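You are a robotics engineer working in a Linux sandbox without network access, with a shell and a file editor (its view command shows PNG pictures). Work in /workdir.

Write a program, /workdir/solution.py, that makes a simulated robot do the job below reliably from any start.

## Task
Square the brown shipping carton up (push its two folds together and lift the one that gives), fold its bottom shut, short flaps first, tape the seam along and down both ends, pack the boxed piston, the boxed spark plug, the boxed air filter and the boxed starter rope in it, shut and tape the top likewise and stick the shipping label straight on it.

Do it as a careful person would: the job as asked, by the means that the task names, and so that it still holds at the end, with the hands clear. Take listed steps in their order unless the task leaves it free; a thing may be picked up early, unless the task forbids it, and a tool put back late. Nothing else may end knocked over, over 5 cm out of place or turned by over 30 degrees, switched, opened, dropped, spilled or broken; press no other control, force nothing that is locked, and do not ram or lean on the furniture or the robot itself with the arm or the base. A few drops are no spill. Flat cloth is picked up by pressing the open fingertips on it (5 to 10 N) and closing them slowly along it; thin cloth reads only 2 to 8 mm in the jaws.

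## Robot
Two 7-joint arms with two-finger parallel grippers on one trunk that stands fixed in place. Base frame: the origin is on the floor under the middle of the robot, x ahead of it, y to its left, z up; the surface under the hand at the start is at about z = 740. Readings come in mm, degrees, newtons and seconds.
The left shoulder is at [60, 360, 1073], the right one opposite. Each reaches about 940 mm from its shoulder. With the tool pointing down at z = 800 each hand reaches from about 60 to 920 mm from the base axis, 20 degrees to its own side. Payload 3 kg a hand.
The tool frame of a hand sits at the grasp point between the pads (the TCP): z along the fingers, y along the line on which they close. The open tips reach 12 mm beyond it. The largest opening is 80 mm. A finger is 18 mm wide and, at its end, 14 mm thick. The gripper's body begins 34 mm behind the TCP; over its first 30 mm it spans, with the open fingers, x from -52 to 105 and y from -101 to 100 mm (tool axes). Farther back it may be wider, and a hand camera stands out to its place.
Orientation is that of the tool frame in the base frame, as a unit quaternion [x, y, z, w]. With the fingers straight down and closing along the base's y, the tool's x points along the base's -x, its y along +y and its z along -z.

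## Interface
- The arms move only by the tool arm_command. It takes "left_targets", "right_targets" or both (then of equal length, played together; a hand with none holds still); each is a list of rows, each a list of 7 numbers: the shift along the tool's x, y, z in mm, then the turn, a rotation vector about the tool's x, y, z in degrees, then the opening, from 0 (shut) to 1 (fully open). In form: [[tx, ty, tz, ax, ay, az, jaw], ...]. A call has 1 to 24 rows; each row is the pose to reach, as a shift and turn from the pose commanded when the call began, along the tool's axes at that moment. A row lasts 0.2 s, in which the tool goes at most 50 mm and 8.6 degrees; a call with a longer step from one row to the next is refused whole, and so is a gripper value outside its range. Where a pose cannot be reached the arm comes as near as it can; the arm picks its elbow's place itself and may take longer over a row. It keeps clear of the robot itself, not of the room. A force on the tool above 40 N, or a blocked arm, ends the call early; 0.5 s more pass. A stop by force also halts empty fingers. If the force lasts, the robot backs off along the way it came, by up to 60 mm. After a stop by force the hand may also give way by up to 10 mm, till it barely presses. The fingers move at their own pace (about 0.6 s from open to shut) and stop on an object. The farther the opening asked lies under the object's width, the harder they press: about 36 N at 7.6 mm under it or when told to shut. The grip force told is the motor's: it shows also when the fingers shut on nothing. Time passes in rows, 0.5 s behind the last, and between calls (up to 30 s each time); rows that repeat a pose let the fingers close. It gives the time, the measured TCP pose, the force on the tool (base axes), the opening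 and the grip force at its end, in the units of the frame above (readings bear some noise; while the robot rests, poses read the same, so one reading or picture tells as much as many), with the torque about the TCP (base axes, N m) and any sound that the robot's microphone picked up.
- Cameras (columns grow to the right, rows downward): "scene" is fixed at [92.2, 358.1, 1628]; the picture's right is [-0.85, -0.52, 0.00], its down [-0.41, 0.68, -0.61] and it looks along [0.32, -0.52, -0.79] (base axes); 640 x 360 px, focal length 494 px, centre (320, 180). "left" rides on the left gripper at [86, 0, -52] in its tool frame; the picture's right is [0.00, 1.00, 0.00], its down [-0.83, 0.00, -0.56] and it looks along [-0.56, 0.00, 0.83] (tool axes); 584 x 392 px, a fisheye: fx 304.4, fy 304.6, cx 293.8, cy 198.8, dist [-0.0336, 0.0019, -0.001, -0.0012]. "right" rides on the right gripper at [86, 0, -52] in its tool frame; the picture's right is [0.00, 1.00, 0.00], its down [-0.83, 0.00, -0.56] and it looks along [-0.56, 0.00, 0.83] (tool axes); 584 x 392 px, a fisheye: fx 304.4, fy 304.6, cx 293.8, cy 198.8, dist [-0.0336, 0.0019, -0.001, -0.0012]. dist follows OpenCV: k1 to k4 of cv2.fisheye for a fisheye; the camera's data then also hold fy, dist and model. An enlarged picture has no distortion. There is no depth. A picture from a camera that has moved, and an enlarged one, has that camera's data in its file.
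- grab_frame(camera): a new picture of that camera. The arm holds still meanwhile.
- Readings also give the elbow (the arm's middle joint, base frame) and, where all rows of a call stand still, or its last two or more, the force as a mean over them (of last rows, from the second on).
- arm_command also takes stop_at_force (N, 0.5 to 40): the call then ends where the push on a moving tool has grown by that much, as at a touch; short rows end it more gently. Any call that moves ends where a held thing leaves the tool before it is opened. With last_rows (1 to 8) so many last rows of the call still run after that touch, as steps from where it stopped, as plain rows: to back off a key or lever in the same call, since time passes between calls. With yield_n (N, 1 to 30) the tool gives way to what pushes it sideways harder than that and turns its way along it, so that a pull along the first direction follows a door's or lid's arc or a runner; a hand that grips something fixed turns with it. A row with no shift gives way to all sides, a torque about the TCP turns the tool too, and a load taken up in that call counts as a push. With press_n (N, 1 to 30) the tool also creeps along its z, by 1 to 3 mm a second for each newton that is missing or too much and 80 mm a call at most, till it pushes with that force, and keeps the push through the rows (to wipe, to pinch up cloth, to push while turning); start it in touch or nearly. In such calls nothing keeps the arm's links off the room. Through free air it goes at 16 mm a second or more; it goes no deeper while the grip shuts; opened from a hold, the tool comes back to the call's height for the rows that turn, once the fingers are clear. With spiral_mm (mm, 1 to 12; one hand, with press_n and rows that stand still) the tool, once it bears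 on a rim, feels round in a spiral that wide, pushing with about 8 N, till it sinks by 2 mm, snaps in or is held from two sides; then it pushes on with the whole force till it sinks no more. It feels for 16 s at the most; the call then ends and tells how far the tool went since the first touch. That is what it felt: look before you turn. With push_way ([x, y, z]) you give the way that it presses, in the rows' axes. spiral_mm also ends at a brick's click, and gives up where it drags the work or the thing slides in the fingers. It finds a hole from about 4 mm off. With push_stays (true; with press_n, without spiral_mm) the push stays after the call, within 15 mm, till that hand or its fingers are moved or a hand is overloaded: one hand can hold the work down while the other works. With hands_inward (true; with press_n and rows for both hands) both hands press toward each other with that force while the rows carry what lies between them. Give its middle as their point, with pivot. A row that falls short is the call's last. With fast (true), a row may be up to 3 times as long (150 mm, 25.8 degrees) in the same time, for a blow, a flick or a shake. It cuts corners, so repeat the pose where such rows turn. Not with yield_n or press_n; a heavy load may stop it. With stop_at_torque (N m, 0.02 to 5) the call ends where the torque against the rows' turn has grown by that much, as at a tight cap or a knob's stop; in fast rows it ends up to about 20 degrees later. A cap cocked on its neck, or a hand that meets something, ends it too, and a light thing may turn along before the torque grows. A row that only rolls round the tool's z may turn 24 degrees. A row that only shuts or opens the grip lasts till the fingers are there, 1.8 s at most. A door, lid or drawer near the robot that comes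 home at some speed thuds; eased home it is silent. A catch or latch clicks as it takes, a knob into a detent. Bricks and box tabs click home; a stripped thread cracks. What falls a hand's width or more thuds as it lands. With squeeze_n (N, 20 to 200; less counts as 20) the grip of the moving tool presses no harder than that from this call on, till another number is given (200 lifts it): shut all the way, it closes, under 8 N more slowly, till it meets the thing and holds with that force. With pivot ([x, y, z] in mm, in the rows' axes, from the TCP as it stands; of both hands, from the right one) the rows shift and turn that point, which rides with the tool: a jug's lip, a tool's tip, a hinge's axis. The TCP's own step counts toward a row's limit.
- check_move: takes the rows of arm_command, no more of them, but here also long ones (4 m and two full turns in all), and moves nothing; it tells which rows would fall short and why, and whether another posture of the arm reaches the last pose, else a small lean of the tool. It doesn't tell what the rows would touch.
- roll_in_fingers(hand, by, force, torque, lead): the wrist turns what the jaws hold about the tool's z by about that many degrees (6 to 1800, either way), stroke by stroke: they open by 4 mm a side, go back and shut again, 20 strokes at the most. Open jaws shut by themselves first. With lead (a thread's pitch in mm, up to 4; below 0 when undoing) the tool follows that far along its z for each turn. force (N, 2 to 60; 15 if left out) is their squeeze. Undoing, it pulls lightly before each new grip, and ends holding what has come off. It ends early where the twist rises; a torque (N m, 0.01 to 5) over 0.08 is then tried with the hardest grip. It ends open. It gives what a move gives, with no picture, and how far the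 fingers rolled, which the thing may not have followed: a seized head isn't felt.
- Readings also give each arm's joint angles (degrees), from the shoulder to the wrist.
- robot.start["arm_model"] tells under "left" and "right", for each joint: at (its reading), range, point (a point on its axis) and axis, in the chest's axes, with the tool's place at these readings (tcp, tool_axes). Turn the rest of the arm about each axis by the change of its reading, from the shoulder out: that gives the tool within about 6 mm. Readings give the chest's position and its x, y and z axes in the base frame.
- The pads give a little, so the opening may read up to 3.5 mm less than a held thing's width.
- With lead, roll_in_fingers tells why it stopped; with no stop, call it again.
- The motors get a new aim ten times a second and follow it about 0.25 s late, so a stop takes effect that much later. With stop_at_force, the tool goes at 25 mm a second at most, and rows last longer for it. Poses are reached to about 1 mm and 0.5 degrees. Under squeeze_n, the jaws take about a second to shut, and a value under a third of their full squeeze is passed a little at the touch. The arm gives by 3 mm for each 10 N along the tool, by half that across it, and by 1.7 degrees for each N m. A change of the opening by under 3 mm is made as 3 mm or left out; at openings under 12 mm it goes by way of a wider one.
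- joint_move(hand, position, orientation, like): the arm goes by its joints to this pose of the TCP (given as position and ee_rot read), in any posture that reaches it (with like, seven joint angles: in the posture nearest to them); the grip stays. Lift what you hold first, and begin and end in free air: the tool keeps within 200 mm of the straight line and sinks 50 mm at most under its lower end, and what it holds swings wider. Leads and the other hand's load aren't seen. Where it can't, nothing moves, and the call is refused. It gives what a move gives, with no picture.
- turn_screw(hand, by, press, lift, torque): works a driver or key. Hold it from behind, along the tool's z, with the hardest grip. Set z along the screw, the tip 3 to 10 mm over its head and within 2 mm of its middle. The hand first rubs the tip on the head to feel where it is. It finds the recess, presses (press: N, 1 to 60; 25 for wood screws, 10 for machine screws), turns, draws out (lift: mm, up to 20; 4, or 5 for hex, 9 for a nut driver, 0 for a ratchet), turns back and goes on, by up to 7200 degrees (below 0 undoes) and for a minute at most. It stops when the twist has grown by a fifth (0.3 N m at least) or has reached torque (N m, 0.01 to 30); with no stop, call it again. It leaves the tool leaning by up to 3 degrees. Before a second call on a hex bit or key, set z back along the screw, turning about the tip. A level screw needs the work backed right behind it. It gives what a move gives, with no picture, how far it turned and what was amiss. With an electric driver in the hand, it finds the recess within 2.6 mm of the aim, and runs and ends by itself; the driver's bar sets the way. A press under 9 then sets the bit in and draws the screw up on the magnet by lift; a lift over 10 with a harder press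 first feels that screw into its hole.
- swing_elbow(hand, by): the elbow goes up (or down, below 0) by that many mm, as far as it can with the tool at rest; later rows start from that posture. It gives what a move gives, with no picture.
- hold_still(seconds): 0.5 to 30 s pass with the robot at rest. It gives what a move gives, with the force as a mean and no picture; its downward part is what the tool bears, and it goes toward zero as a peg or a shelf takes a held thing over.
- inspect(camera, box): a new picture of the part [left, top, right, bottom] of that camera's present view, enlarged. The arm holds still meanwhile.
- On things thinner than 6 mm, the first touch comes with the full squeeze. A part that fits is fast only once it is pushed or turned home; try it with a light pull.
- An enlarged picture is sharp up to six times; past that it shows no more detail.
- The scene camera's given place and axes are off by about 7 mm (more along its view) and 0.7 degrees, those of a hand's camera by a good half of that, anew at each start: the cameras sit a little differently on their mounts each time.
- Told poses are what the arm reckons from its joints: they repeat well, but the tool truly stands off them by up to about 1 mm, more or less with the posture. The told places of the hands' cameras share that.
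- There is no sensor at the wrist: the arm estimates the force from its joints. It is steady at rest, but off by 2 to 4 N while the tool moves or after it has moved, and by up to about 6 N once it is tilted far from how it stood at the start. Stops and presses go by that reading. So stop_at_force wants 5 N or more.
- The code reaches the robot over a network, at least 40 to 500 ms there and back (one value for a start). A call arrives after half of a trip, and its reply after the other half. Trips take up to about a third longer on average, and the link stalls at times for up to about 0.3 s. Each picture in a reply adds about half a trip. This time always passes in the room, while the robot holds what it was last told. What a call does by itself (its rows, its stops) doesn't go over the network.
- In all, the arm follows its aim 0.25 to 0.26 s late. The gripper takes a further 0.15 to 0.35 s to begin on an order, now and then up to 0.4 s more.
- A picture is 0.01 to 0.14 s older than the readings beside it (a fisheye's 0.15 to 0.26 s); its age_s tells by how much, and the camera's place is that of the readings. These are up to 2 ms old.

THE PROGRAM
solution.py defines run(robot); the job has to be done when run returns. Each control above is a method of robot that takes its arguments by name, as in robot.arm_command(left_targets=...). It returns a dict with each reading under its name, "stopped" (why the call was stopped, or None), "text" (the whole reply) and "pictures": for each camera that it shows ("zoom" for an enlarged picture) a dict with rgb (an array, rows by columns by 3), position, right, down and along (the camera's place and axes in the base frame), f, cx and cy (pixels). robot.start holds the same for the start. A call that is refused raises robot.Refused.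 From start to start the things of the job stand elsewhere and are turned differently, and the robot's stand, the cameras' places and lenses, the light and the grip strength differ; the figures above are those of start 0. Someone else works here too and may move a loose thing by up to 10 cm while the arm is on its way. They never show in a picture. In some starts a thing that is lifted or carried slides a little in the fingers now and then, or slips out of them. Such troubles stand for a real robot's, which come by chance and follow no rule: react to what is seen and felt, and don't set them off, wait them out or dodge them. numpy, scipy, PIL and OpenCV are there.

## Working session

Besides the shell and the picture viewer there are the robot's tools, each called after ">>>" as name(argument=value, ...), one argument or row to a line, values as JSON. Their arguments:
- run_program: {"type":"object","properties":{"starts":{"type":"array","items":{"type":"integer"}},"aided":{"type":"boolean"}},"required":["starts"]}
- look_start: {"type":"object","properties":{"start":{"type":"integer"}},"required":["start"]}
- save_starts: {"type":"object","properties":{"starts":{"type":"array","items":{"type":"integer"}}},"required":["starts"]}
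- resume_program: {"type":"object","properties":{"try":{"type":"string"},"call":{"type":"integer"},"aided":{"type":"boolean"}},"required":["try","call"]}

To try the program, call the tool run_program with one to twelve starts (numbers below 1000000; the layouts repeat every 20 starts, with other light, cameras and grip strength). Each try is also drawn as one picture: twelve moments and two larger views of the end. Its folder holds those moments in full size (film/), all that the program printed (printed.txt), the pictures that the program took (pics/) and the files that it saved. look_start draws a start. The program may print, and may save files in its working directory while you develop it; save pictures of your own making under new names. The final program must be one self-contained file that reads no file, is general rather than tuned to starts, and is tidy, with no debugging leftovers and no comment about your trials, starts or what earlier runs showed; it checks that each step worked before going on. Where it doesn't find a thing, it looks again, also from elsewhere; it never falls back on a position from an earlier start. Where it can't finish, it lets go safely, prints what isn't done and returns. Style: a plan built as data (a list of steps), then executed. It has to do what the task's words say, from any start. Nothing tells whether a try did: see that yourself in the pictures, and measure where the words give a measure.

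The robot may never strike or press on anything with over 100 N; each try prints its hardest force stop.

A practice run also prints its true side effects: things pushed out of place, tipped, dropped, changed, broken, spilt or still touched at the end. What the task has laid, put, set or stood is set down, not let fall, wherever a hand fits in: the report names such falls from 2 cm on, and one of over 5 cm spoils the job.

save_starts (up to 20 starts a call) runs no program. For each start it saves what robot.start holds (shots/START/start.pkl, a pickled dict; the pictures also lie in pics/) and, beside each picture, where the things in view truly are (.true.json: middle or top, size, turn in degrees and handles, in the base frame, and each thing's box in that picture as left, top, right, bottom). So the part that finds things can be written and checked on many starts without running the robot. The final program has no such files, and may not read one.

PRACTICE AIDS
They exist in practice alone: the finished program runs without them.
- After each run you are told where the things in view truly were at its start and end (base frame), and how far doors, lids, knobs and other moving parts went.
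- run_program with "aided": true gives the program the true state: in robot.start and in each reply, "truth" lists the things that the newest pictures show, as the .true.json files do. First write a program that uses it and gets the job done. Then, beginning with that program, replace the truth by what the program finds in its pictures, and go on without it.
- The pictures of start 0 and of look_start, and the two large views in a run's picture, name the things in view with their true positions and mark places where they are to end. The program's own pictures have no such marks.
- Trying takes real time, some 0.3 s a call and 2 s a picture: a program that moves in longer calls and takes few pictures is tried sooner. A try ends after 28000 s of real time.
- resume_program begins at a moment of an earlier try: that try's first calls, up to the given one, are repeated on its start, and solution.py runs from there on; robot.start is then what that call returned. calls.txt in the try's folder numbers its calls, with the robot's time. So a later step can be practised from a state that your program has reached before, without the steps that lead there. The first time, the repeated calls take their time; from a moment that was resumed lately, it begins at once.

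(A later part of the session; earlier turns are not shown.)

```bash
cd /workdir && sed -n 1,400p src/skills.py
```

```text
# ---------------------------------------------------------------- poses of the hands

ALOFT = 1270.0                          # the tape gun swings clear of the carton at this height
CARRY = 1060.0                          # a box carried at this height clears the standing flaps
SQUARE_YAW = 266.0                      # the flat carton's heading at which both arms squeeze best
LEG = 48.0                              # how far the tape runs down an end wall
SAG = 5.0                               # how far the roller sinks when the gun is lifted by its handle
HANDLE_END = -92.0                      # from the gun's usual grip
LABEL_OFFSET = -43.0                    # from the seam to the label's middle
GUN_GRIP = tool_axes(vec(sin(26), 0, -cos(26)), X)      # so that the handle rests against the hand
GUN_RODS = [(vec(-105, 0, 0), vec(0, 0, 0), 16, 4), (vec(40, 5, 0), vec(170, -25, 0), 26, 5), (vec(48, 48, 0), vec(95, 48, 0), 28, 2)]
PARTS = {'tape gun': [(vec(-52, 0, 0), vec(130, 22, 28)), (vec(150, -15, 0), vec(80, 60, 52)),
                      *[(HUB, vec(a, b, 52)) for a, b in ((108, 40), (80, 80), (40, 108))]],
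         'label': [(-FEEDER[2] / 2 * Z, LABEL + FEEDER[2] * Z), (vec(0, 26, -FEEDER[2] / 2), FEEDER)]}
RISING = [(2, 0, 3, 22, 12, 0), (7, 0, 3, 22, 12, 0), (12, 0, 3, 18, 12, 0), (20, 8, 3, 12, 14, 0), (30, 20, 3, 10, 18, 0),
          (45, 48, 3, 8, 24, 0), (60, 85, 14, 6, 30, 0), (75, 120, 28, 4, 38, 0), (84, 135, 34, 2, 44, 3), (90, 135, 34, 0, 46, 6)]


def way_up(side, pose):
    """Out of a wall's way: up, then on up to where the arm is at ease while the hand rights itself."""
    lean = level(-pose.R[:, 2], 0)
    righted = Rotation.align_vectors([-Z], [pose.R[:, 2]])[0].as_matrix() @ pose.R
    return [pose.by(60 * Z + 25 * lean), Pose(at_ease(side, pose.p + 90 * lean, HIGH), righted, pose.jaw)]


def on_folds(fold, along, angle, slide, left_tilt, squeeze, right_tilt, press):
    """The hands on the two folds of the lying tube, opened to this angle and slid along from where its low fold was."""
    low, inset = fold + slide * along, squeeze / 2 - BOARD * sin(angle)
    left = on_wall(low + inset * along + (2 * TIP_X * sin(left_tilt) - .5) * Z, -along, Z, left_tilt, 36)
    high = low + (LENGTH - inset + WIDTH * cos(angle)) * along + (WIDTH * sin(angle) + BOARD - press) * Z
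    right = on_wall(high, along, Z, -right_tilt, 36)
    return left, right.by(8.4 * right.R[:, 2])


def squeezing(tube):
    """How the hands raise the lying tube: their poses by its angle, and the pairs to go through, the first still off the folds."""
    angle = min(90 + tube.skew, 80)
    stages = [[np.interp(angle, *np.array(RISING).T[[0, i]]) for i in range(6)]] + [stage for stage in RISING if stage[0] > angle + 1]
    pair = partial(on_folds, level(tube.c - ((LENGTH + WIDTH * cos(angle)) / 2 + stages[0][1]) * tube.along, TABLE + BOARD), tube.along)
    return pair, [pair(*stages[0][:3], -20, *stages[0][4:])] + [pair(*stage) for stage in stages]


class Clasp(namedtuple('Clasp', 'back up lead jaw')):
    """Both hands on the end walls: the fingers lie `back` and `up` from the walls' middle, and the hands are rolled by `lead`."""

    def poses(self, c, yaw, roll, tilt, squeeze=12):
        along = heading(yaw)
        middle = c + turn(along, -roll) @ (self.back * heading(yaw + 90) + self.up * Z)
        return [on_wall(middle + k * (LENGTH / 2 + BOARD - squeeze / 2) * along, k * along, turn(along, -roll - self.lead) @ Z, tilt, self.jaw)
                for k in (-1, 1)]


STANDING_UP, TURNING_OVER, SHIFTING = Clasp(-28, 35, 10, 14), Clasp(0, -18, 0, 36), Clasp(0, 25, 0, 36)


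class Flap(namedtuple('Flap', 'hinge inward R')):
    """A point of a flap's hinge, the way it folds, and how the hand is turned that works on it."""

    @classmethod
    def of(cls, carton, index):
        k, R = (1, -1, -1, 1)[index], tool_axes(-Z, -carton.across)
        if index > 1:
            return cls(carton.c + k * WIDTH / 2 * carton.across + WALL / 2 * Z, -k * carton.across, R)
        hinge = carton.c + k * LENGTH / 2 * carton.along + 23 * heading(carton.yaw + 90 + carton.skew) + (WALL / 2 - 4) * Z
        return cls(hinge, -k * carton.along, R)

    def point(self, angle, reach, off):
        return self.hinge + reach * (Z * cos(angle) + self.inward * sin(angle)) + off * (Z * sin(angle) - self.inward * cos(angle))

    def on_edge(self, angle, lift=0):
        edge = self.point(angle, FLAP, BOARD / 2) + BOARD / 2 * sin(angle) * Z
        return Pose(edge - 7 * self.inward * sin(angle) ** 8 + (TIP + lift) * Z, self.R, 0)

    def leading(self, angle, reach=48, off=0):
        return Pose(self.point(angle, reach, BOARD + off) - self.inward * (28 + TIP_Y * np.clip((95 - angle) / 10, 0, 1)) + TIP * Z, self.R, 56)

    def pinched(self, jaw):
        return Pose(self.hinge + self.inward * (jaw / 2 - BOARD) + (TIP - 41) * Z, self.R, jaw)


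def rolling(carton, along, height, lean=0):
    """The right hand's pose for the roller's axis that far along the seam and over it; lean tips the handle ahead."""
    nose, trail = -(Z * cos(lean) + carton.along * sin(lean)), Z * sin(lean) - carton.along * cos(lean)
    axes = np.column_stack([nose, trail, np.cross(nose, trail)])
    return Pose(carton.top + along * carton.along + height * Z - axes @ (ROLLER - SAG * Z), axes @ GUN_GRIP, 0)


def gun_way(gun):
    """The right hand's way down to the gun, kept off the shoulder. An upturned gun is taken by its handle's end, so that it hangs."""
    nose = heading(gun.yaw)
    grip = Pose(gun.c + HANDLE_END * nose - 11 * Z, tool_axes(-Z, nose), 46) if gun.lean else Pose(gun.c, gun.axes @ GUN_GRIP, 46)
    reach = level(grip.p - SHOULDER['right'], 0)
    out = unit(reach) * max(0, 440 - np.linalg.norm(reach))
    return [grip.by(out).at(ALOFT), grip.by(out + 130 * Z), grip.by(out / 3 + 70 * Z), grip.by(35 * Z), grip]


def laying_over(place):
    """The way on which the hanging gun is swung past the vertical and laid on its other side, its nose pointing ahead."""
    arc = [Pose(place + (HANDLE_END + 320 * (1 - cos(angle))) * X + 290 * sin(angle) * Z, turn(Y, -min(55, 1.2 * angle)) @ tool_axes(-Z, -X), 46)
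           for angle in (90, 75, 60, 45, 30, 15, 7, 0)]
    return [Pose(at_ease('right', place, ALOFT), arc[-1].R, 46), arc[0].by(60 * Z), *arc]


def gun_route(carton):
    """The poses through which the gun passes when it tapes."""
    roller, near = partial(rolling, carton), -carton.across
    return [roller(-115, 0).by(160 * near).at(ALOFT), roller(-175, 50).by(110 * near), roller(-160, -60), roller(-130, 18), roller(-100, 12),
            roller(0, 12, 10), roller(112, 12, 10), roller(112, 12, 63), roller(135, -66, 63), roller(140, -66, 34), roller(200, 60, 25)]


def pressing(point, back, jaw):
    """The edges of both fingertips on a level face, the hand leaning toward `back`."""
    R = tool_axes(-Z * cos(25) - back * sin(25), back)
    return Pose(point - R @ vec(TIP_X, 0, TIP), R, jaw)


def straddling(carton, angle, lift=0):
    """One fingertip on the edge of each long flap where they stand at this angle, so that the push has no sideways part."""
    apart = max(7, WIDTH / 2 + BOARD * cos(angle) - FLAP * sin(angle) - 4)
    point = carton.top + 75 * carton.along + carton.across + (FLAP * cos(angle) + BOARD * (sin(angle) - 1) + lift) * Z
    return pressing(point, heading(carton.yaw - 148), 2 * apart / cos(32))


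def beside_seam(carton, lift):
    return pressing(carton.top + 15 * carton.along - 64 * carton.across + lift * Z, -carton.across, 30)


def pinching(bend, forward, tilt, jaw=0, back=0):
    """The left hand on the label's end, which rises by tilt from where it bends."""
    R = tool_axes(forward * cos(tilt) - Z * sin(tilt), np.cross(forward, Z))
    tips = bend - (22 + back) * R[:, 2]
    R = turn(Z * cos(tilt) + forward * sin(tilt), 20) @ R
    return Pose(tips - TIP * R[:, 2], R, jaw)


def label_way(label):
    """The left hand's way to the end of the label that stands out from its feeder."""
    forward = heading(label.yaw + 90)
    pinch = pinching(label.c - 19 * forward, forward, 35, 56)
    return [pinch.by(200 * Z - 25 * forward), pinch.by(-25 * forward), pinch]


def laying(carton, slope, tilt, lift=0, jaw=0, back=0):
    """The left hand on the label whose far end lies on the near long flap, while the rest of it rises at this slope."""
    far_end = carton.top + LABEL_OFFSET * carton.across + LABEL[1] / 2 * carton.along
    return pinching(far_end + LABEL[1] * 2 / 3 * (Z * sin(slope) - carton.along * cos(slope)) + lift * Z, carton.along, tilt, jaw, back)


Grip = namedtuple('Grip', 'merit pose width hang')


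def grips(box, obstacles):
    """The grips across a box that clear its neighbours, rolled if need be; the box then hangs that far below the TCP."""
    for quarter, roll in product(range(4), (0, -6, 6, -12, 12, -17, 17)):
        length, width = box.size[[quarter % 2, 1 - quarter % 2]]
        toward, jaw = heading(box.yaw + 90 * quarter), width + 22
        point = box.c + np.clip(49 - length / 2, 0, length / 2 - 11) * toward
        height = max(box.size[2] - 6, 29, TIP + 5 + (jaw / 2 + TIP_Y) * abs(sin(roll)))
        pose = Pose(level(point, TABLE + height), turn(toward, roll) @ tool_axes(-Z, toward), jaw)
        room = clearance(obstacles, hand_points(pose))
        if jaw < 84 and room > 6:
            yield Grip(min(room, 20) / 4 - abs(roll) / 4, pose, width, height - width / 2 * abs(sin(roll)))


def way_down(grip):
    """The left hand's way to a grip, from where the arm is at ease."""
    top = Pose(at_ease('left', grip.p, HIGH), tool_axes(-Z, level(grip.R[:, 0], 0)), grip.jaw)
    return [top, grip.by(120 * Z), grip.by(70 * Z), grip.by(35 * Z), grip]


def shut(poses):
    return [pose.opened(0) for pose in poses]


# ---------------------------------------------------------------- the job

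class Job:
    """The steps of the job and their checks; each raises Trouble if it finds something amiss."""

    def __init__(self, robot):
        self.hands = Hands(robot)
        self.eyes = Eyes(robot, self.hands)
        self.edge = self.berth = None
        self.carton = Carton(vec(500, -180, TABLE), 280)
        self.things = {}                # what lies on the table, by name
        self.held = {}                  # for a hand that holds something: its name and the way down to where it belongs
        self.lost = {}                  # where the things belong that have slipped out of a hand
        self.stacks = {-1: 0, 1: 0}     # heights of the near and the far stack in the carton
        self.sight = (None, None)       # the finder and the hands' state of the last look at the carton

    # ------------------------------------------------------------ small moves and looks

    def lift(self, side):
        self.hands.go(side, self.hands.aim[side].at(max(HIGH, self.hands.aim[side].p[2])), speed=35, loose=side not in self.held)

    def park(self, side):
        if max(self.hands.aim[side].gap(PARKED[side])) > 5:
            self.hands.ready(side, [PARKED[side]])

    def approach(self, pairs):
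        """Brings both hands to just above the first of these pairs of poses, ready to follow them."""
        self.park('left')
        left, right = ([*way_up(side, path[0])[::-1], *path, *way_up(side, path[-1])] for side, path in zip(SIDES, zip(*pairs)))
        self.hands.ready('left', left, self.hands.ready('right', right))
        self.hands.both((left[1], right[1]), speed=35)

    def withdraw(self, *sides):
        self.hands.move(speed=30, loose=True, **{side: way_up(side, self.hands.aim[side]) for side in sides})

    def grasp(self, side, way, name, finder, width):
        """Goes down the way, sees from above the grip that the thing is still there, takes it and goes up again."""
        hands, thing, (*descent, close, grip) = self.hands, self.things[name], way
        hands.go(side, *descent, speed=35)
        hands.trim(side)
        view = self.eyes.view(side)
        sightings = (finder([view.from_nearer(by)], thing, 20) for by in (0, 5, -5, 10, -10))
        require(any(seen and np.linalg.norm(seen.c - thing.c) < 14 and abs(wrap(seen.yaw - thing.yaw)) < 8 for seen in sightings),
                f'the {name} is no longer where it was')
        hands.go(side, close, speed=15)
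        hands.go(side, grip, touch=8)
        require(hands.pose(side).p[2] < grip.p[2] + 5, f'something is in the way to the {name}')
        hands.set_jaw(side, 0, 6)
        self.held[side] = name, way
        hands.go(side, close.opened(0), speed=7)
        require(abs(hands.pose(side).jaw - width) < 6, f'the {name} is not in the hand')
        hands.go(side, *shut(descent[::-1]), speed=25)

    def put_back(self, side):
        """Sets what the hand holds down where it belongs."""
        hands, (_, way) = self.hands, self.held[side]
        pose, top = hands.aim[side], way[0].p[2]
        eased = pose._replace(p=at_ease(side, pose.p, top))
        hands.go(side, pose.toward(eased, 4)[0].at(min(pose.p[2] + 100, top)), eased, speed=25)
        hands.ready(side, shut(way))
        hands.go(side, *shut(way[1:-1]), speed=25)
        hands.go(side, way[-1].opened(0).by(-3 * Z), touch=6)
        hands.set_jaw(side, way[-1].jaw)
        self.release(side)
        hands.go(side, way[-2], speed=12, loose=True)
        hands.go(side, *way[-3:0:-1], way[0].at(HIGH), speed=35)

    def release(self, side):
        self.held.pop(side, None)
        self.hands.arms[side].load = []

    def feel_for_loss(self, side):
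        """If the fingers have shut on nothing, what they held is to be sought below them."""
        if side in self.held:
            self.hands.set_jaw(side, 0)
            pose, name = self.hands.pose(side), self.held[side][0]
            if pose.jaw < 10:
                thing = self.things[name]
                self.lost.setdefault(name, thing)
                self.things[name] = thing._replace(c=level(pose.p, thing.c[2]))
                self.release(side)

    def back_off(self, side):
        hands, pose = self.hands, self.hands.aim[side]
        if pose.p[2] < HIGH - 5:
            loose = pose if side in self.held else pose.opened(min(80, pose.jaw + 20))
            hands.go(side, *[loose] * 3, loose.by(20 * self.carton.outward(pose.p) + 10 * Z), speed=8, loose=True)
            hands.go(side, hands.aim[side].at(max(1000, pose.p[2] + 30)), speed=15, loose=True)
            if side not in self.held:
                self.withdraw(side)

    def retire(self, side):
        (self.put_back if side in self.held else self.park)(side)

    def let_go(self):
        """Backs both hands out of whatever they were at, the empty one first unless it is hindered, and puts back what they hold."""
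        for order in (1, 1, -1, 1):
            try:
                for move, side in product((self.feel_for_loss, self.back_off, self.retire), sorted(SIDES, key=self.held.__contains__)[::order]):
                    move(side)
                return
            except (Trouble, self.hands.robot.Refused) as trouble:
                print(f'A hand is hindered: {trouble}.')

    def see_carton(self, finder, z=TABLE):
        if self.sight[0] is not finder or self.sight[1] is not self.hands.reply:
            self.park('left')
            self.carton = self.eyes.find('carton', 'right', finder, self.carton._replace(c=level(self.carton.c, z)), height=1300)
            self.sight = (finder, self.hands.reply)
        return self.carton

    def see(self, name, side, finder):
        self.park(SIDES[side == 'left'])
        self.things[name] = self.eyes.find(name, side, finder, self.things[name])
        return self.things[name]

    def clutter(self, but=None):
        return [part for name, thing in self.things.items() if name != but
                for part in ([thing.part(*part) for part in PARTS[name]] if name in PARTS else [thing])]

    # ------------------------------------------------------------ surveying

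    def survey(self):
        """Finds the table's edge and everything on the table."""
        eyes = self.eyes
        right, left = eyes.scan('right'), eyes.scan('left')
        edge = self.edge = find_table_edge([right[2], left[2]])
        searches = [('carton', 'right', right[2:3], find_tube, Carton(vec(edge + 170, -180, TABLE), 280), 240),
                    ('tape gun', 'right', right[3:], find_gun, Thing(vec(edge + 180, -500, TABLE + 29), 0, np.zeros(3)), 150),
                    ('label', 'left', left[2:], find_label, Thing(vec(edge + 330, 170, TABLE + FEEDER[2]), 270, LABEL), 300)]
        searches += [(name, 'left', left[::2], partial(find_box, name), Thing(vec(edge + 230, 170, TABLE), 0, size), 300)
                     for name, (size, *_) in BOXES.items()]
        searches += [('leaflet', 'right', right[:3], find_leaflet, Thing(vec(edge + 510, -220, TABLE + 133), 270, LEAFLET, -27), 240)]
        for name, side, views, finder, guess, reach in searches:
            self.park(SIDES[side == 'left'])
            self.things[name] = finder(views, guess, reach) or eyes.find(name, side, finder, guess, reach)
        self.carton = self.things.pop('carton')
        for arm in self.hands.arms.values():
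            arm.obstacles = [self.things['leaflet']]

    def check_found(self):
        require(self.things.keys() == {*BOXES, *PARTS, 'leaflet'}, 'not all things are found')

    def choose_berth(self):
        """Where the carton is worked on: within easy reach, and with room for the hands at both its ends and at the gun and the label."""
        x, y, yaw = (np.interp(self.edge, (230, 330, 430), values) for values in ((452, 498, 532), (-200, -200, -180), (250, 241, 236)))
        easiest, clutter = Carton(vec(x, y, UPRIGHT), yaw), self.clutter()
        gun, label = self.lost.get('tape gun', self.things['tape gun']), self.things['label']
        fetching = np.vstack([hand_points(gun_way(gun)[-1]), hand_points(label_way(label)[1])])

        def merit(place):
            hands = [hand_points(pose) for pose in TURNING_OVER.poses(place.c, place.yaw, 180, 118, -36)]
            room = min(clearance(clutter, np.vstack(hands)), clearance(clutter, place.box.points()) - 20, clearance([place.box], fetching))
            return min(room, 15) - np.linalg.norm(place.c - easiest.c) / 10

        self.berth = max((easiest._replace(c=easiest.c + vec(x, y, 0)) for x in (-15, 0, 15) for y in range(-45, 76, 15)), key=merit)

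    # ------------------------------------------------------------ squaring

    def room_for_squaring(self, flat):
        """The nearest place for the flat carton where the hands fit beside both folds."""
        clutter = self.clutter()
        points = np.vstack([thing.points() for thing in clutter])
        points = points[points[:, 2] < TABLE + 140]
        paths = zip(*squeezing(Carton(np.zeros(3), 0, -88))[1])
        hands = np.vstack([hand_points(pose) for path in paths for a, b in zip(path, path[1:]) for pose in [a, *a.toward(b, 2)][:2]])
        hands = np.unique(hands[hands[:, 2] < TABLE + FEEDER[2] + 10].round(), axis=0)
        untouched = min(5, flat.distances(points).min())

        def merit(goal):
            room = clearance(clutter, level(goal.c, 0) + hands @ goal.axes.T)
            way = [Thing(flat.c + k * (goal.c - flat.c), flat.yaw + k * (goal.yaw - flat.yaw), flat.size) for k in (.25, .5, .75, 1)]
            rubbing = max(untouched - min(step.distances(points).min() for step in way), self.edge + 90 - goal.c[0], 0)
            moved = np.linalg.norm(goal.c - flat.c) + 2 * abs(goal.yaw - flat.yaw)
            cramped = max(0, abs(goal.yaw - SQUARE_YAW) - (goal.c[0] - 320) / 20) + max(0, abs(goal.c[0] - 530) - 90) / 4
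            return min(room, 14) + 2 * min(room, 7) - 2 * rubbing - .04 * moved - 2 * (moved > 0) - 2 * cramped

        return max((Thing(flat.c + vec(x, y, 0), yaw, flat.size) for x in range(-90, 76, 15) for y in range(-75, 76, 15)
                    for yaw in (flat.yaw, *(SQUARE_YAW + np.arange(-12, 13, 6)))), key=merit)

    def make_room(self):
        """Slides the flat carton under the fingertips to where it can be squared."""
        hands, tube = self.hands, self.see_carton(find_tube)
        flat = Thing(level(tube.c, TABLE + 5), tube.yaw, vec(LENGTH + WIDTH, WALL + 2 * FLAP, 10))
        goal = self.room_for_squaring(flat)
        if tube.skew > -80 or np.allclose([*goal.c, goal.yaw], [*flat.c, flat.yaw]):
            return

        def pair(k, height):
            c, along = flat.c + k * (goal.c - flat.c), heading(flat.yaw + k * (goal.yaw - flat.yaw))
            return [Pose(level(c + off * along, TABLE + height + TIP), tool_axes(-Z, np.sign(off) * along), 36) for off in (-95, 135)]

        self.approach([pair(k, 10) for k in (0, .5, 1)])
        hands.both(pair(0, 40), speed=20)
        hands.both(pair(0, 16), speed=8)
        hands.both(pair(0, 5), speed=2)
        self.carton = tube._replace(c=goal.c, yaw=goal.yaw)
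        hands.both(*[pair(k, 5) for k in np.linspace(.2, 1, 5)], speed=6, spin=2)
        hands.both(pair(1, 20), speed=5)
        self.withdraw(*SIDES)

    def square_up(self):
        """Squeezes the folds together, lifts the one that gives and bends the tube past square, so that it stays."""
        self.make_room()
        hands, tube = self.hands, self.see_carton(find_tube)
        along, (pair, (wide, *rising)) = tube.along, squeezing(tube)

        def leaning(*angles, press=0):
            return [pair(angle, 135, 0, 0, 46, press)[1] for angle in angles]

        self.approach([wide, *rising])
        hands.both([pose.by(30 * Z) for pose in wide], speed=15)
        hands.both([pose.by(12 * Z) for pose in wide], speed=6)
        hands.both(wide, speed=4)
        hands.both(rising[0], speed=3)
        hands.both(rising[1], speed=2)
        self.carton = tube._replace(c=tube.c + 45 * along)
        hands.both(*rising[2:], speed=5, spin=2)
        hands.shift('left', -20 * along + 20 * Z, speed=5)
        self.withdraw('left')
        self.park('left')
        hands.go('right', *leaning(100, 110, 120, 128, press=6), speed=6)
        hands.go('right', *leaning(138, press=6), touch=10)
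        hands.go('right', *leaning(125, 112, 100), speed=8)
        hands.shift('right', 25 * along + 35 * Z, speed=6)
        hands.shift('right', 40 * along + 30 * Z, speed=15)
```

```bash
cd /workdir && sed -n 401,757p src/skills.py
```

```text
        self.withdraw('right')

    def check_square(self):
        require(abs(self.see_carton(find_tube).skew) < 20, 'the carton does not stay square')

    # ------------------------------------------------------------ carrying the carton

    def transport(self, clasp, stages):
        """Clasps the carton by its end walls, carries it through the stages (middle, yaw, roll, hands' tilt) and lets go."""
        hands = self.hands
        pairs = [clasp.poses(*stage) for stage in stages]
        wide, free = clasp.poses(*stages[0], -36), clasp.poses(*stages[-1], -36)
        self.approach([wide, *pairs, free])
        hands.both(wide, speed=15)
        unloaded = hands.force('left') - hands.force('right')
        hands.both(pairs[0], speed=4)
        require((unloaded - hands.force('left') + hands.force('right')) @ heading(stages[0][1]) > 10, 'the carton is not between the hands')
        try:
            hands.both(*pairs[1:-1], speed=14, spin=5)
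        except Trouble:
            hands.both([hands.aim[side].at(TABLE + 35) for side in SIDES], touch=8)
            raise
        self.carton = Carton(*stages[-1][:2])
        hands.both(pairs[-1], speed=4)
        hands.both(free, speed=6)
        self.withdraw(*SIDES)

    def stand_up(self):
        """Stands the tube on its top flaps at the berth."""
        self.choose_berth()
        tube, goal, yaw = self.see_carton(find_tube), level(self.berth.c, ON_FLAPS), self.berth.yaw
        self.transport(STANDING_UP, [(tube.c + lift * Z, tube.yaw, 0, 45) for lift in (0, 70)] + [
            (goal + lift * Z, yaw, roll, tilt) for lift, roll, tilt in ((55, 25, 55), (55, 60, 70), (35, 90, 82), (10, 90, 82), (-1, 90, 82))])

    def turn_upright(self):
        """Rolls the carton over, onto its taped bottom."""
        self.choose_berth()
        carton, goal, yaw = self.see_carton(find_shut_carton, ON_FLAPS), self.berth.c, self.berth.yaw
        if gapes(self.eyes.views['right'], carton):
            self.carton = Carton(level(carton.c, UPRIGHT), carton.yaw)
            return
        self.transport(TURNING_OVER, [(carton.c + lift * Z, carton.yaw, 0, 47) for lift in (0, 40)]
                       + [(level(goal, ON_FLAPS + 55), yaw, roll, 55 + roll / 3) for roll in range(0, 181, 30)]
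                       + [(goal + lift * Z, yaw, 180, 118) for lift in (10, -1)])

    def berthed(self, finder, z):
        """The carton as it is seen, after it has been carried back if it had strayed from its berth."""
        carton, goal = self.see_carton(finder, z), self.berth._replace(c=level(self.berth.c, z))
        if np.linalg.norm(carton.c - goal.c) > 35 or abs(wrap(carton.yaw - goal.yaw)) > 9:
            self.transport(SHIFTING, [(at.c + lift * Z, at.yaw, 0, 43) for at, lift in ((carton, 0), (carton, 15), (goal, 15), (goal, 8), (goal, -1))])
            self.carton = goal._replace(flaps=carton.flaps)
        return self.see_carton(finder, z)

    def check_standing(self, z):
        require(abs(self.carton.c[2] - z) < 5, 'the carton has not been turned')
        carton = self.see_carton(find_carton, z)
        require(gapes(self.eyes.views['right'], carton), 'the carton is not open at the top')

    # ------------------------------------------------------------ flaps

    def tip_flap(self, flap, angle, final):
        """Sets the shut fingertips on the edge of a flap that stands at this angle, and leads it inward along its arc."""
        hands, on_edge = self.hands, flap.on_edge
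        hands.go('right', on_edge(angle, 25), speed=35)
        hands.trim('right')
        hands.go('right', on_edge(angle, 5), speed=8)
        require(hands.go('right', on_edge(angle, -7), touch=5) or angle > 10, 'the fingers missed the edge of a flap')
        felt = np.clip(hands.aim['right'].p[2] - on_edge(angle).p[2], -3, 3)
        hands.go('right', *[on_edge(at, felt + lift) for at, lift in ((0, -4), (5, -5), (10, -5), (20, -3.5), (30, -1)) if at >= angle], speed=5)
        hands.go('right', *[on_edge(at) for at in np.linspace(40, final, 5)], speed=8)
        hands.go('right', *[on_edge(at, 5) for at in (70, 55, 40)], on_edge(40, 45), speed=18)

    def crease_flap(self, flap):
        """Leads a half folded short flap into the carton and pinches it against its wall, so that it springs back to level."""
        hands, first, opened = self.hands, flap.leading(35, off=8), flap.pinched(56).by(-4 * flap.inward)
        hands.go('right', first.at(hands.aim['right'].p[2]), first, speed=20)
        hands.go('right', *[flap.leading(angle) for angle in (45, 60, 75, 85, 95, 110, 125)], flap.leading(138, 50), speed=7, loose=True)
        hands.go('right', *[flap.pinched(jaw) for jaw in (40, 40, 30, 30, 23, 23, 23)], speed=6, loose=True)
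        hands.go('right', *[opened] * 3, opened.by(45 * Z), speed=12, loose=True)
        hands.shift('right', 110 * Z, speed=30)

    def fold(self, z, index):
        carton = self.berthed(find_carton, z)
        flap, angle = Flap.of(carton, index), (*carton.flaps, 0)[index]
        self.carton = carton._replace(flaps=(*carton.flaps[:index], 60))
        first, last = flap.on_edge(angle) if angle < 30 else flap.leading(35), flap.pinched(40) if index < 2 else flap.on_edge(90)
        self.hands.ready('right', [first.at(HIGH), first, flap.on_edge(80), last, last.at(HIGH)])
        if angle < 30:
            self.tip_flap(flap, angle, 80 if index < 2 else 91)
        if index < 2:
            self.crease_flap(flap)
        self.lift('right')

    def check_folded(self, z, index):
        angle = (*self.see_carton(find_carton, z).flaps, 0)[index]
        require(angle > (70 if index < 2 else 30), f'the flap stands at {angle:.0f} degrees')

    # ------------------------------------------------------------ packing

    def see_boxes(self, name):
        """Looks at this box and its neighbours; returns what is around it."""
        self.see(name, 'left', partial(find_box, name))
        for other in BOXES.keys() & self.things.keys() - {name}:
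            self.things[other] = find_box(other, [self.eyes.views['left']], self.things[other], 20) or self.things[other]
        return [*self.clutter(but=name), self.carton.box]

    def draw_clear(self, name, obstacles):
        """Drags a box under the shut fingertips to where the hand has room to take it."""
        hands, box = self.hands, self.things[name]

        def merit(way):
            goal = box._replace(c=box.c + way)
            free = min(clearance(obstacles, box.points() + k * way) for k in (.3, .6, 1))
            best = max((grip.merit for grip in grips(goal, obstacles)), default=-9)
            return best - max(0, 8 - free, self.edge + 60 - goal.c[0]) - np.linalg.norm(way) / 25

        way = max((length * heading(yaw) for length in (25, 45, 70) for yaw in range(0, 360, 30)), key=merit)
        tops = [Pose(box.c + (box.size[2] / 2 + TIP) * Z, tool_axes(-Z, heading(yaw)), 0) for yaw in range(90, 271, 15)]
        top = max(tops, key=lambda pose: min(20, *(clearance(obstacles, hand_points(pose.by(k * way))) for k in (0, 1))))
        hands.ready('left', [*way_down(top), top.by(way)])
        hands.go('left', top.by(120 * Z), top.by(20 * Z), speed=30)
        require(hands.go('left', top.by(-8 * Z), touch=6), f'the fingers missed the {name}')
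        self.things[name] = box._replace(c=box.c + way)
        hands.shift('left', way - 2 * Z, speed=5)
        hands.shift('left', 25 * Z, speed=8)
        self.lift('left')

    def best_grip(self, name, obstacles, final):
        """The grip on a box with most room around the hand, most ease for the arm and least turning to the final pose."""
        options = [grip._replace(merit=grip.merit - grip.pose.gap(final)[1] / 200) for grip in grips(self.things[name], obstacles)]
        require(options, 'there is no room for the hand')
        best = Grip(-np.inf, None, 0, 0)
        for grip in sorted(options, key=lambda grip: -grip.merit):
            if grip.merit > best.merit:
                ease = self.hands.arms['left'].best_posture(way_down(grip.pose), self.hands.joints('left'))[1]
                best = max(best, grip._replace(merit=grip.merit - max(0, 8 - ease)), key=lambda grip: grip.merit)
        return best

    def pack(self, name):
        """Sets a box on the lower of two stacks in the carton's middle, where the short flaps pass them."""
        hands, carton = self.hands, self.berthed(find_carton, UPRIGHT)
        obstacles = self.see_boxes(name)
        if not any(grips(self.things[name], obstacles)):
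            self.draw_clear(name, obstacles)
            obstacles = self.see_boxes(name)
        side = min(self.stacks, key=self.stacks.get)
        floor = Pose(level(carton.c + 28 * side * carton.across, TABLE + BOARD + self.stacks[side]), tool_axes(-Z, -side * carton.across), 0)
        _, grip, width, hang = self.best_grip(name, obstacles, floor)
        way, place = way_down(grip), floor.by(hang * Z)
        hands.ready('left', way)
        self.grasp('left', way, name, partial(find_box, name), width)
        hands.ready('left', [place.at(CARRY), place])
        hands.go('left', place.by(175 * Z), speed=20)
        hands.trim('left')
        hands.go('left', place.by(110 * Z), speed=8)
        hands.go('left', place.by(35 * Z), speed=12)
        hands.go('left', place.at(max(place.p[2] - 3, TABLE + 35)), touch=6)
        require(abs(hands.pose('left').jaw - width) < 6, f'the {name} is no longer in the hand')
        hands.set_jaw('left', width + 18)
        self.release('left')
        self.stacks[side] += self.things.pop(name).size[2]
        hands.shift('left', 30 * Z, speed=8)
        hands.go('left', hands.aim['left'].at(CARRY), speed=20)
        self.lift('left')

    def check_packed(self, name):
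        """Sees the box in the carton, unless the hand has felt it come to rest there."""
        carton = self.see_carton(find_carton, UPRIGHT)
        require(name not in self.things or shows_inside(self.eyes.views['right'], carton, name), f'the {name} is not in the carton')
        self.things.pop(name, None)

    # ------------------------------------------------------------ taping

    def room_for_hand(self, *poses):
        return all(clearance([self.carton.box, self.things['leaflet']], hand_points(pose)) > 5 for pose in poses)

    def take_gun(self, gun, route):
        """Takes the gun in a posture from which the arm can go on along the route."""
        hands, way = self.hands, gun_way(gun)
        require(self.room_for_hand(way[-1]), 'there is no room to take the tape gun')
        postures = hands.arms['right'].best_posture(route, hands.joints('right'))[0]
        require(postures is not None, 'the tape gun cannot be brought there')
        hands.ready('right', [*way, *way[::-1]], like=postures[0])
        self.grasp('right', way, 'tape gun', find_gun, HANDLE_WIDTH)
        hands.arms['right'].load = [(a @ GUN_GRIP, b @ GUN_GRIP, radius, n) for a, b, radius, n in GUN_RODS]

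    def tip_gun(self, gun, home):
        """Pushes a gun that stands on its edge over onto a side, away from the table's rim."""
        hands, aside = self.hands, heading(gun.yaw + 90)
        aside *= np.sign((home.c - gun.c) @ aside + 60)
        first, last = (Pose(level(gun.c + k * aside, TABLE + 95 + TIP), tool_axes(-Z, -X), 0) for k in (-65, 30))
        require(self.room_for_hand(first, last), 'there is no room to tip the tape gun over')
        hands.ready('right', [first._replace(p=at_ease('right', first.p, HIGH)), first.by(100 * Z), first, last, last.by(100 * Z)])
        hands.go('right', first.by(100 * Z), first, speed=25)
        hands.go('right', last, speed=5)
        self.things['tape gun'] = home._replace(c=level(gun.c + 50 * aside - 73 * heading(gun.yaw), home.c[2]), yaw=gun.yaw)
        self.withdraw('right')

    def return_gun(self):
        """Brings a gun that has slipped out of the hand back to its place; if it is not right side up, it is first turned aside."""
        for _ in range(3 if 'tape gun' in self.lost else 0):
            gun, home = self.see('tape gun', 'right', find_gun), self.lost['tape gun']
            if gun.lean == 90:
                self.tip_gun(gun, home)
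                continue
            goal = home._replace(c=vec(self.edge + 150, -600, home.c[2]), yaw=0) if gun.lean else home
            way = laying_over(goal.c) if gun.lean else gun_way(goal)
            self.take_gun(gun, way)
            self.held['right'] = 'tape gun', way
            self.put_back('right')
            self.things['tape gun'] = goal
            if not gun.lean:
                del self.lost['tape gun']
                break

    def check_gun_back(self):
        require('tape gun' not in self.lost, 'the tape gun is not in its place')

    def hold_shut(self, carton, route):
        """Brings the gun to the seam's first end and presses the long flaps down with the left hand."""
        hands, near = self.hands, -carton.across
        postures = hands.ready('right', route)
        hands.go('right', *route[1:3], speed=20)
        above, flat, aside = straddling(carton, 36, 18), straddling(carton, 90), beside_seam(carton, 0)
        hands.ready('left', [above.by(200 * near + 60 * Z), above, flat, flat, aside, aside], postures[[2, 2, 2, 4, 4, 5]])
        hands.go('left', above, speed=30)
        hands.trim('left')
        hands.go('left', *[straddling(carton, angle, -3 * sum(angle > rest for rest in carton.flaps[2:]))         # the arm gives under each flap
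                           for angle in (*np.arange(36, 63, 1.5), *range(63, 91, 3))], speed=4.5)
        require(hands.pose('left').p[2] - flat.p[2] < 10, 'the long flaps are jammed')
        hands.go('left', flat.by(-14 * Z), speed=2)
        require(-11 < hands.pose('left').p[2] - flat.p[2] < 4, 'the long flaps are not held flat')

    def bear(self, pose, normal, force, unloaded):
        """Eases the roller onto a face till it bears on it with this force; returns the shift that took."""
        hands, arm = self.hands, pose.R @ GUN_GRIP.T @ ROLLER / 1000
        compliance, weights = .25 + 18 * np.sum(np.cross(arm, normal) ** 2), vec(1, 18)[:, None]
        wrenches = np.array([(weights * [axis, np.cross(arm, axis)]).ravel() for axis in np.eye(3)]).T
        shift = 0
        for _ in range(12):
            hands.go('right', pose.by(-shift * normal), speed=3)
            missing = force - normal @ np.linalg.lstsq(wrenches, (weights * (hands.wrench('right') - unloaded)).ravel())[0]
            if abs(missing) < force / 5:
                return -shift * normal
            shift += np.clip(missing * compliance, -3, 3)
        raise Trouble('the roller does not meet the carton')

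    def roll_tape(self, carton):
        """Rolls the tape up the first end, along the seam and down the other end, and cuts it.

        On the first end the long gun prises the grip open, which bears short presses better than a steady push.
        """
        hands, roller, along = self.hands, partial(rolling, carton), carton.along
        hands.go('right', roller(-155, -LEG), speed=10)
        hands.trim('right')
        off = self.bear(roller(-142, -LEG), -along, 3, hands.wrench('right'))
        hands.heard.clear()
        presses = [(depth, height) for height in np.linspace(-LEG, -5, 5) for depth in (-143, -131)]
        hands.go('right', *[roller(*at).by(off) for at in (*presses, (-131, 12), (-129, 19))], speed=6)
        require(hands.hears('rip'), 'the tape does not take on the carton')
        hands.go('right', roller(-114, 19), speed=4)
        off = self.bear(roller(-110, 13), Z, 9, hands.wrench('right')) + 4 * Z
        hands.go('right', roller(-100, 9).by(off), speed=4)
        require(hands.pose('right').jaw < HANDLE_WIDTH + 3, 'the roller is caught')
        hands.go('left', straddling(carton, 90, 25), beside_seam(carton, 25), beside_seam(carton, 6), speed=15, spin=6)
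        hands.go('left', beside_seam(carton, -14), speed=2)
        hands.go('right', roller(-40, 9, 10).by(off), roller(112, 9, 10).by(off), speed=8)
        hands.go('right', *[roller(112, 9 - lean / 40, lean).by(off) for lean in (25, 40, 52, 63)], speed=8, spin=2.5)
        hands.go('right', *[roller(*at, 63).by(off) for at in ((124, 7), (134, 5), (143, -1), (147, -19), (143, -19))], speed=4)
        hands.trim('right')
        unloaded = hands.wrench('right')
        off = self.bear(roller(139, -19, 63), along, 6, unloaded)
        off += self.bear(roller(139, -34, 63).by(off), along, 6, unloaded)
        hands.go('right', roller(139, -LEG, 63).by(off), speed=4)
        hands.heard.clear()
        for lean in (50, 44, 41, 38, 35, 32):
            hands.go('right', roller(128 + max(12, 26 * cos(lean) - 11 * sin(lean)), -LEG, lean).by(off), speed=3, spin=2)
            if hands.hears('snap'):
                break
        hands.go('right', roller(165, -LEG, lean), speed=5)
        hands.go('right', roller(200, 60, 25), speed=15)

    def tape(self, z):
        self.return_gun()
        carton = self.berthed(find_folded_carton, z)
        gun, route = self.see('tape gun', 'right', find_gun), gun_route(carton)
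        require(not gun.lean, 'the tape gun lies upturned')
        self.take_gun(gun, route)
        self.hold_shut(carton, route)
        self.roll_tape(carton)
        self.withdraw('left')
        self.park('left')
        self.put_back('right')

    def check_taped(self, z):
        """Sees that the flaps stay shut, and that the tape runs along the seam and down both ends."""
        carton = self.see_carton(find_shut_carton, z)
        seam = taped_share(self.eyes.views['right'], carton.top - 110 * carton.along, 220 * carton.along, carton.across)
        require(seam > .8, 'the seam is not taped')
        for side, k in (('right', 1), ('left', -1)):
            end = carton.top + k * (LENGTH / 2 + BOARD) * carton.along
            self.park(SIDES[side == 'left'])
            view = self.eyes.look(side, at_ease(side, end + k * 250 * carton.along, HIGH + 20), end)
            require(taped_share(view, end - 10 * Z, -28 * Z, carton.across) > .6, f'the tape does not run down the {side} end')

    # ------------------------------------------------------------ label

    def lay_label(self):
        """Peels the label off its feeder and lays it on the near long flap, far end first."""
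        hands, carton = self.hands, self.berthed(find_shut_carton, UPRIGHT)
        label = self.see('label', 'left', find_label)
        (above, before, pinch), lay = label_way(label), partial(laying, carton)
        swivel = heading(label.yaw + (carton.yaw - 90 - label.yaw) % 360 / 2)        # the wrist has to go the long way round
        carried = shut([above, above._replace(p=at_ease('left', above.p, CARRY)),
                        Pose(at_ease('left', (label.c + carton.c) / 2, CARRY), tool_axes(-Z, swivel), 0), lay(47, 35, 90)])
        hands.ready('left', [above, before, pinch, *carried, lay(47, 35), lay(0, 58), lay(0, 58, 120)])
        hands.go('left', before.by(40 * Z), speed=25)
        hands.trim('left')
        hands.go('left', before, pinch, speed=8)
        hands.set_jaw('left', 0, 6)
        hands.go('left', before.opened(0).by(50 * Z), speed=4, loose=True)
        hands.go('left', *carried, speed=20, spin=5, loose=True)
        hands.go('left', lay(47, 35, 10), speed=10, loose=True)
        hands.trim('left')
        hands.go('left', lay(47, 35, -1), lay(35, 41), lay(25, 47), lay(12, 54), lay(0, 58, 2.5), speed=4, loose=True)
        hands.set_jaw('left', 16)
        hands.go('left', lay(0, 58, 2.5, 16, 30), speed=3, loose=True)
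        hands.go('left', lay(0, 58, 120, 16, 30), speed=20)
        self.withdraw('left')

    def label_on_carton(self):
        carton = self.see_carton(find_shut_carton, UPRIGHT)
        label = find_label([self.eyes.views['right']], Thing(carton.top + LABEL_OFFSET * carton.across, carton.yaw + 90, LABEL), 35)
        require(label, 'the label is not on the carton')
        return label

    def press_label(self):
        hands, label = self.hands, self.label_on_carton()
        spots = [Pose(label.c + off * label.axes[:, 1] + TIP * Z, tool_axes(-Z, self.carton.along), 24) for off in (-38, 0, 38)]
        hands.ready('right', [spots[0].at(HIGH), *spots])
        for spot in spots:
            hands.go('right', spot.by(12 * Z), speed=30)
            require(hands.go('right', spot.by(-12 * Z), touch=10), 'the fingers do not meet the label')
            hands.go('right', *[hands.aim['right']] * 3, spot.by(12 * Z), speed=8)
        self.lift('right')

    def check_label(self):
        slant = wrap(self.label_on_carton().yaw - self.carton.yaw - 90)
        require(abs(slant) < 6, f'the label is {abs(slant):.0f} degrees askew')

    def clear_hands(self):
        for side in SIDES:
            self.park(side)

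    def check_clear(self):
        require(all(self.hands.pose(side).p[2] > HIGH - 20 for side in SIDES), 'a hand is not clear')
```

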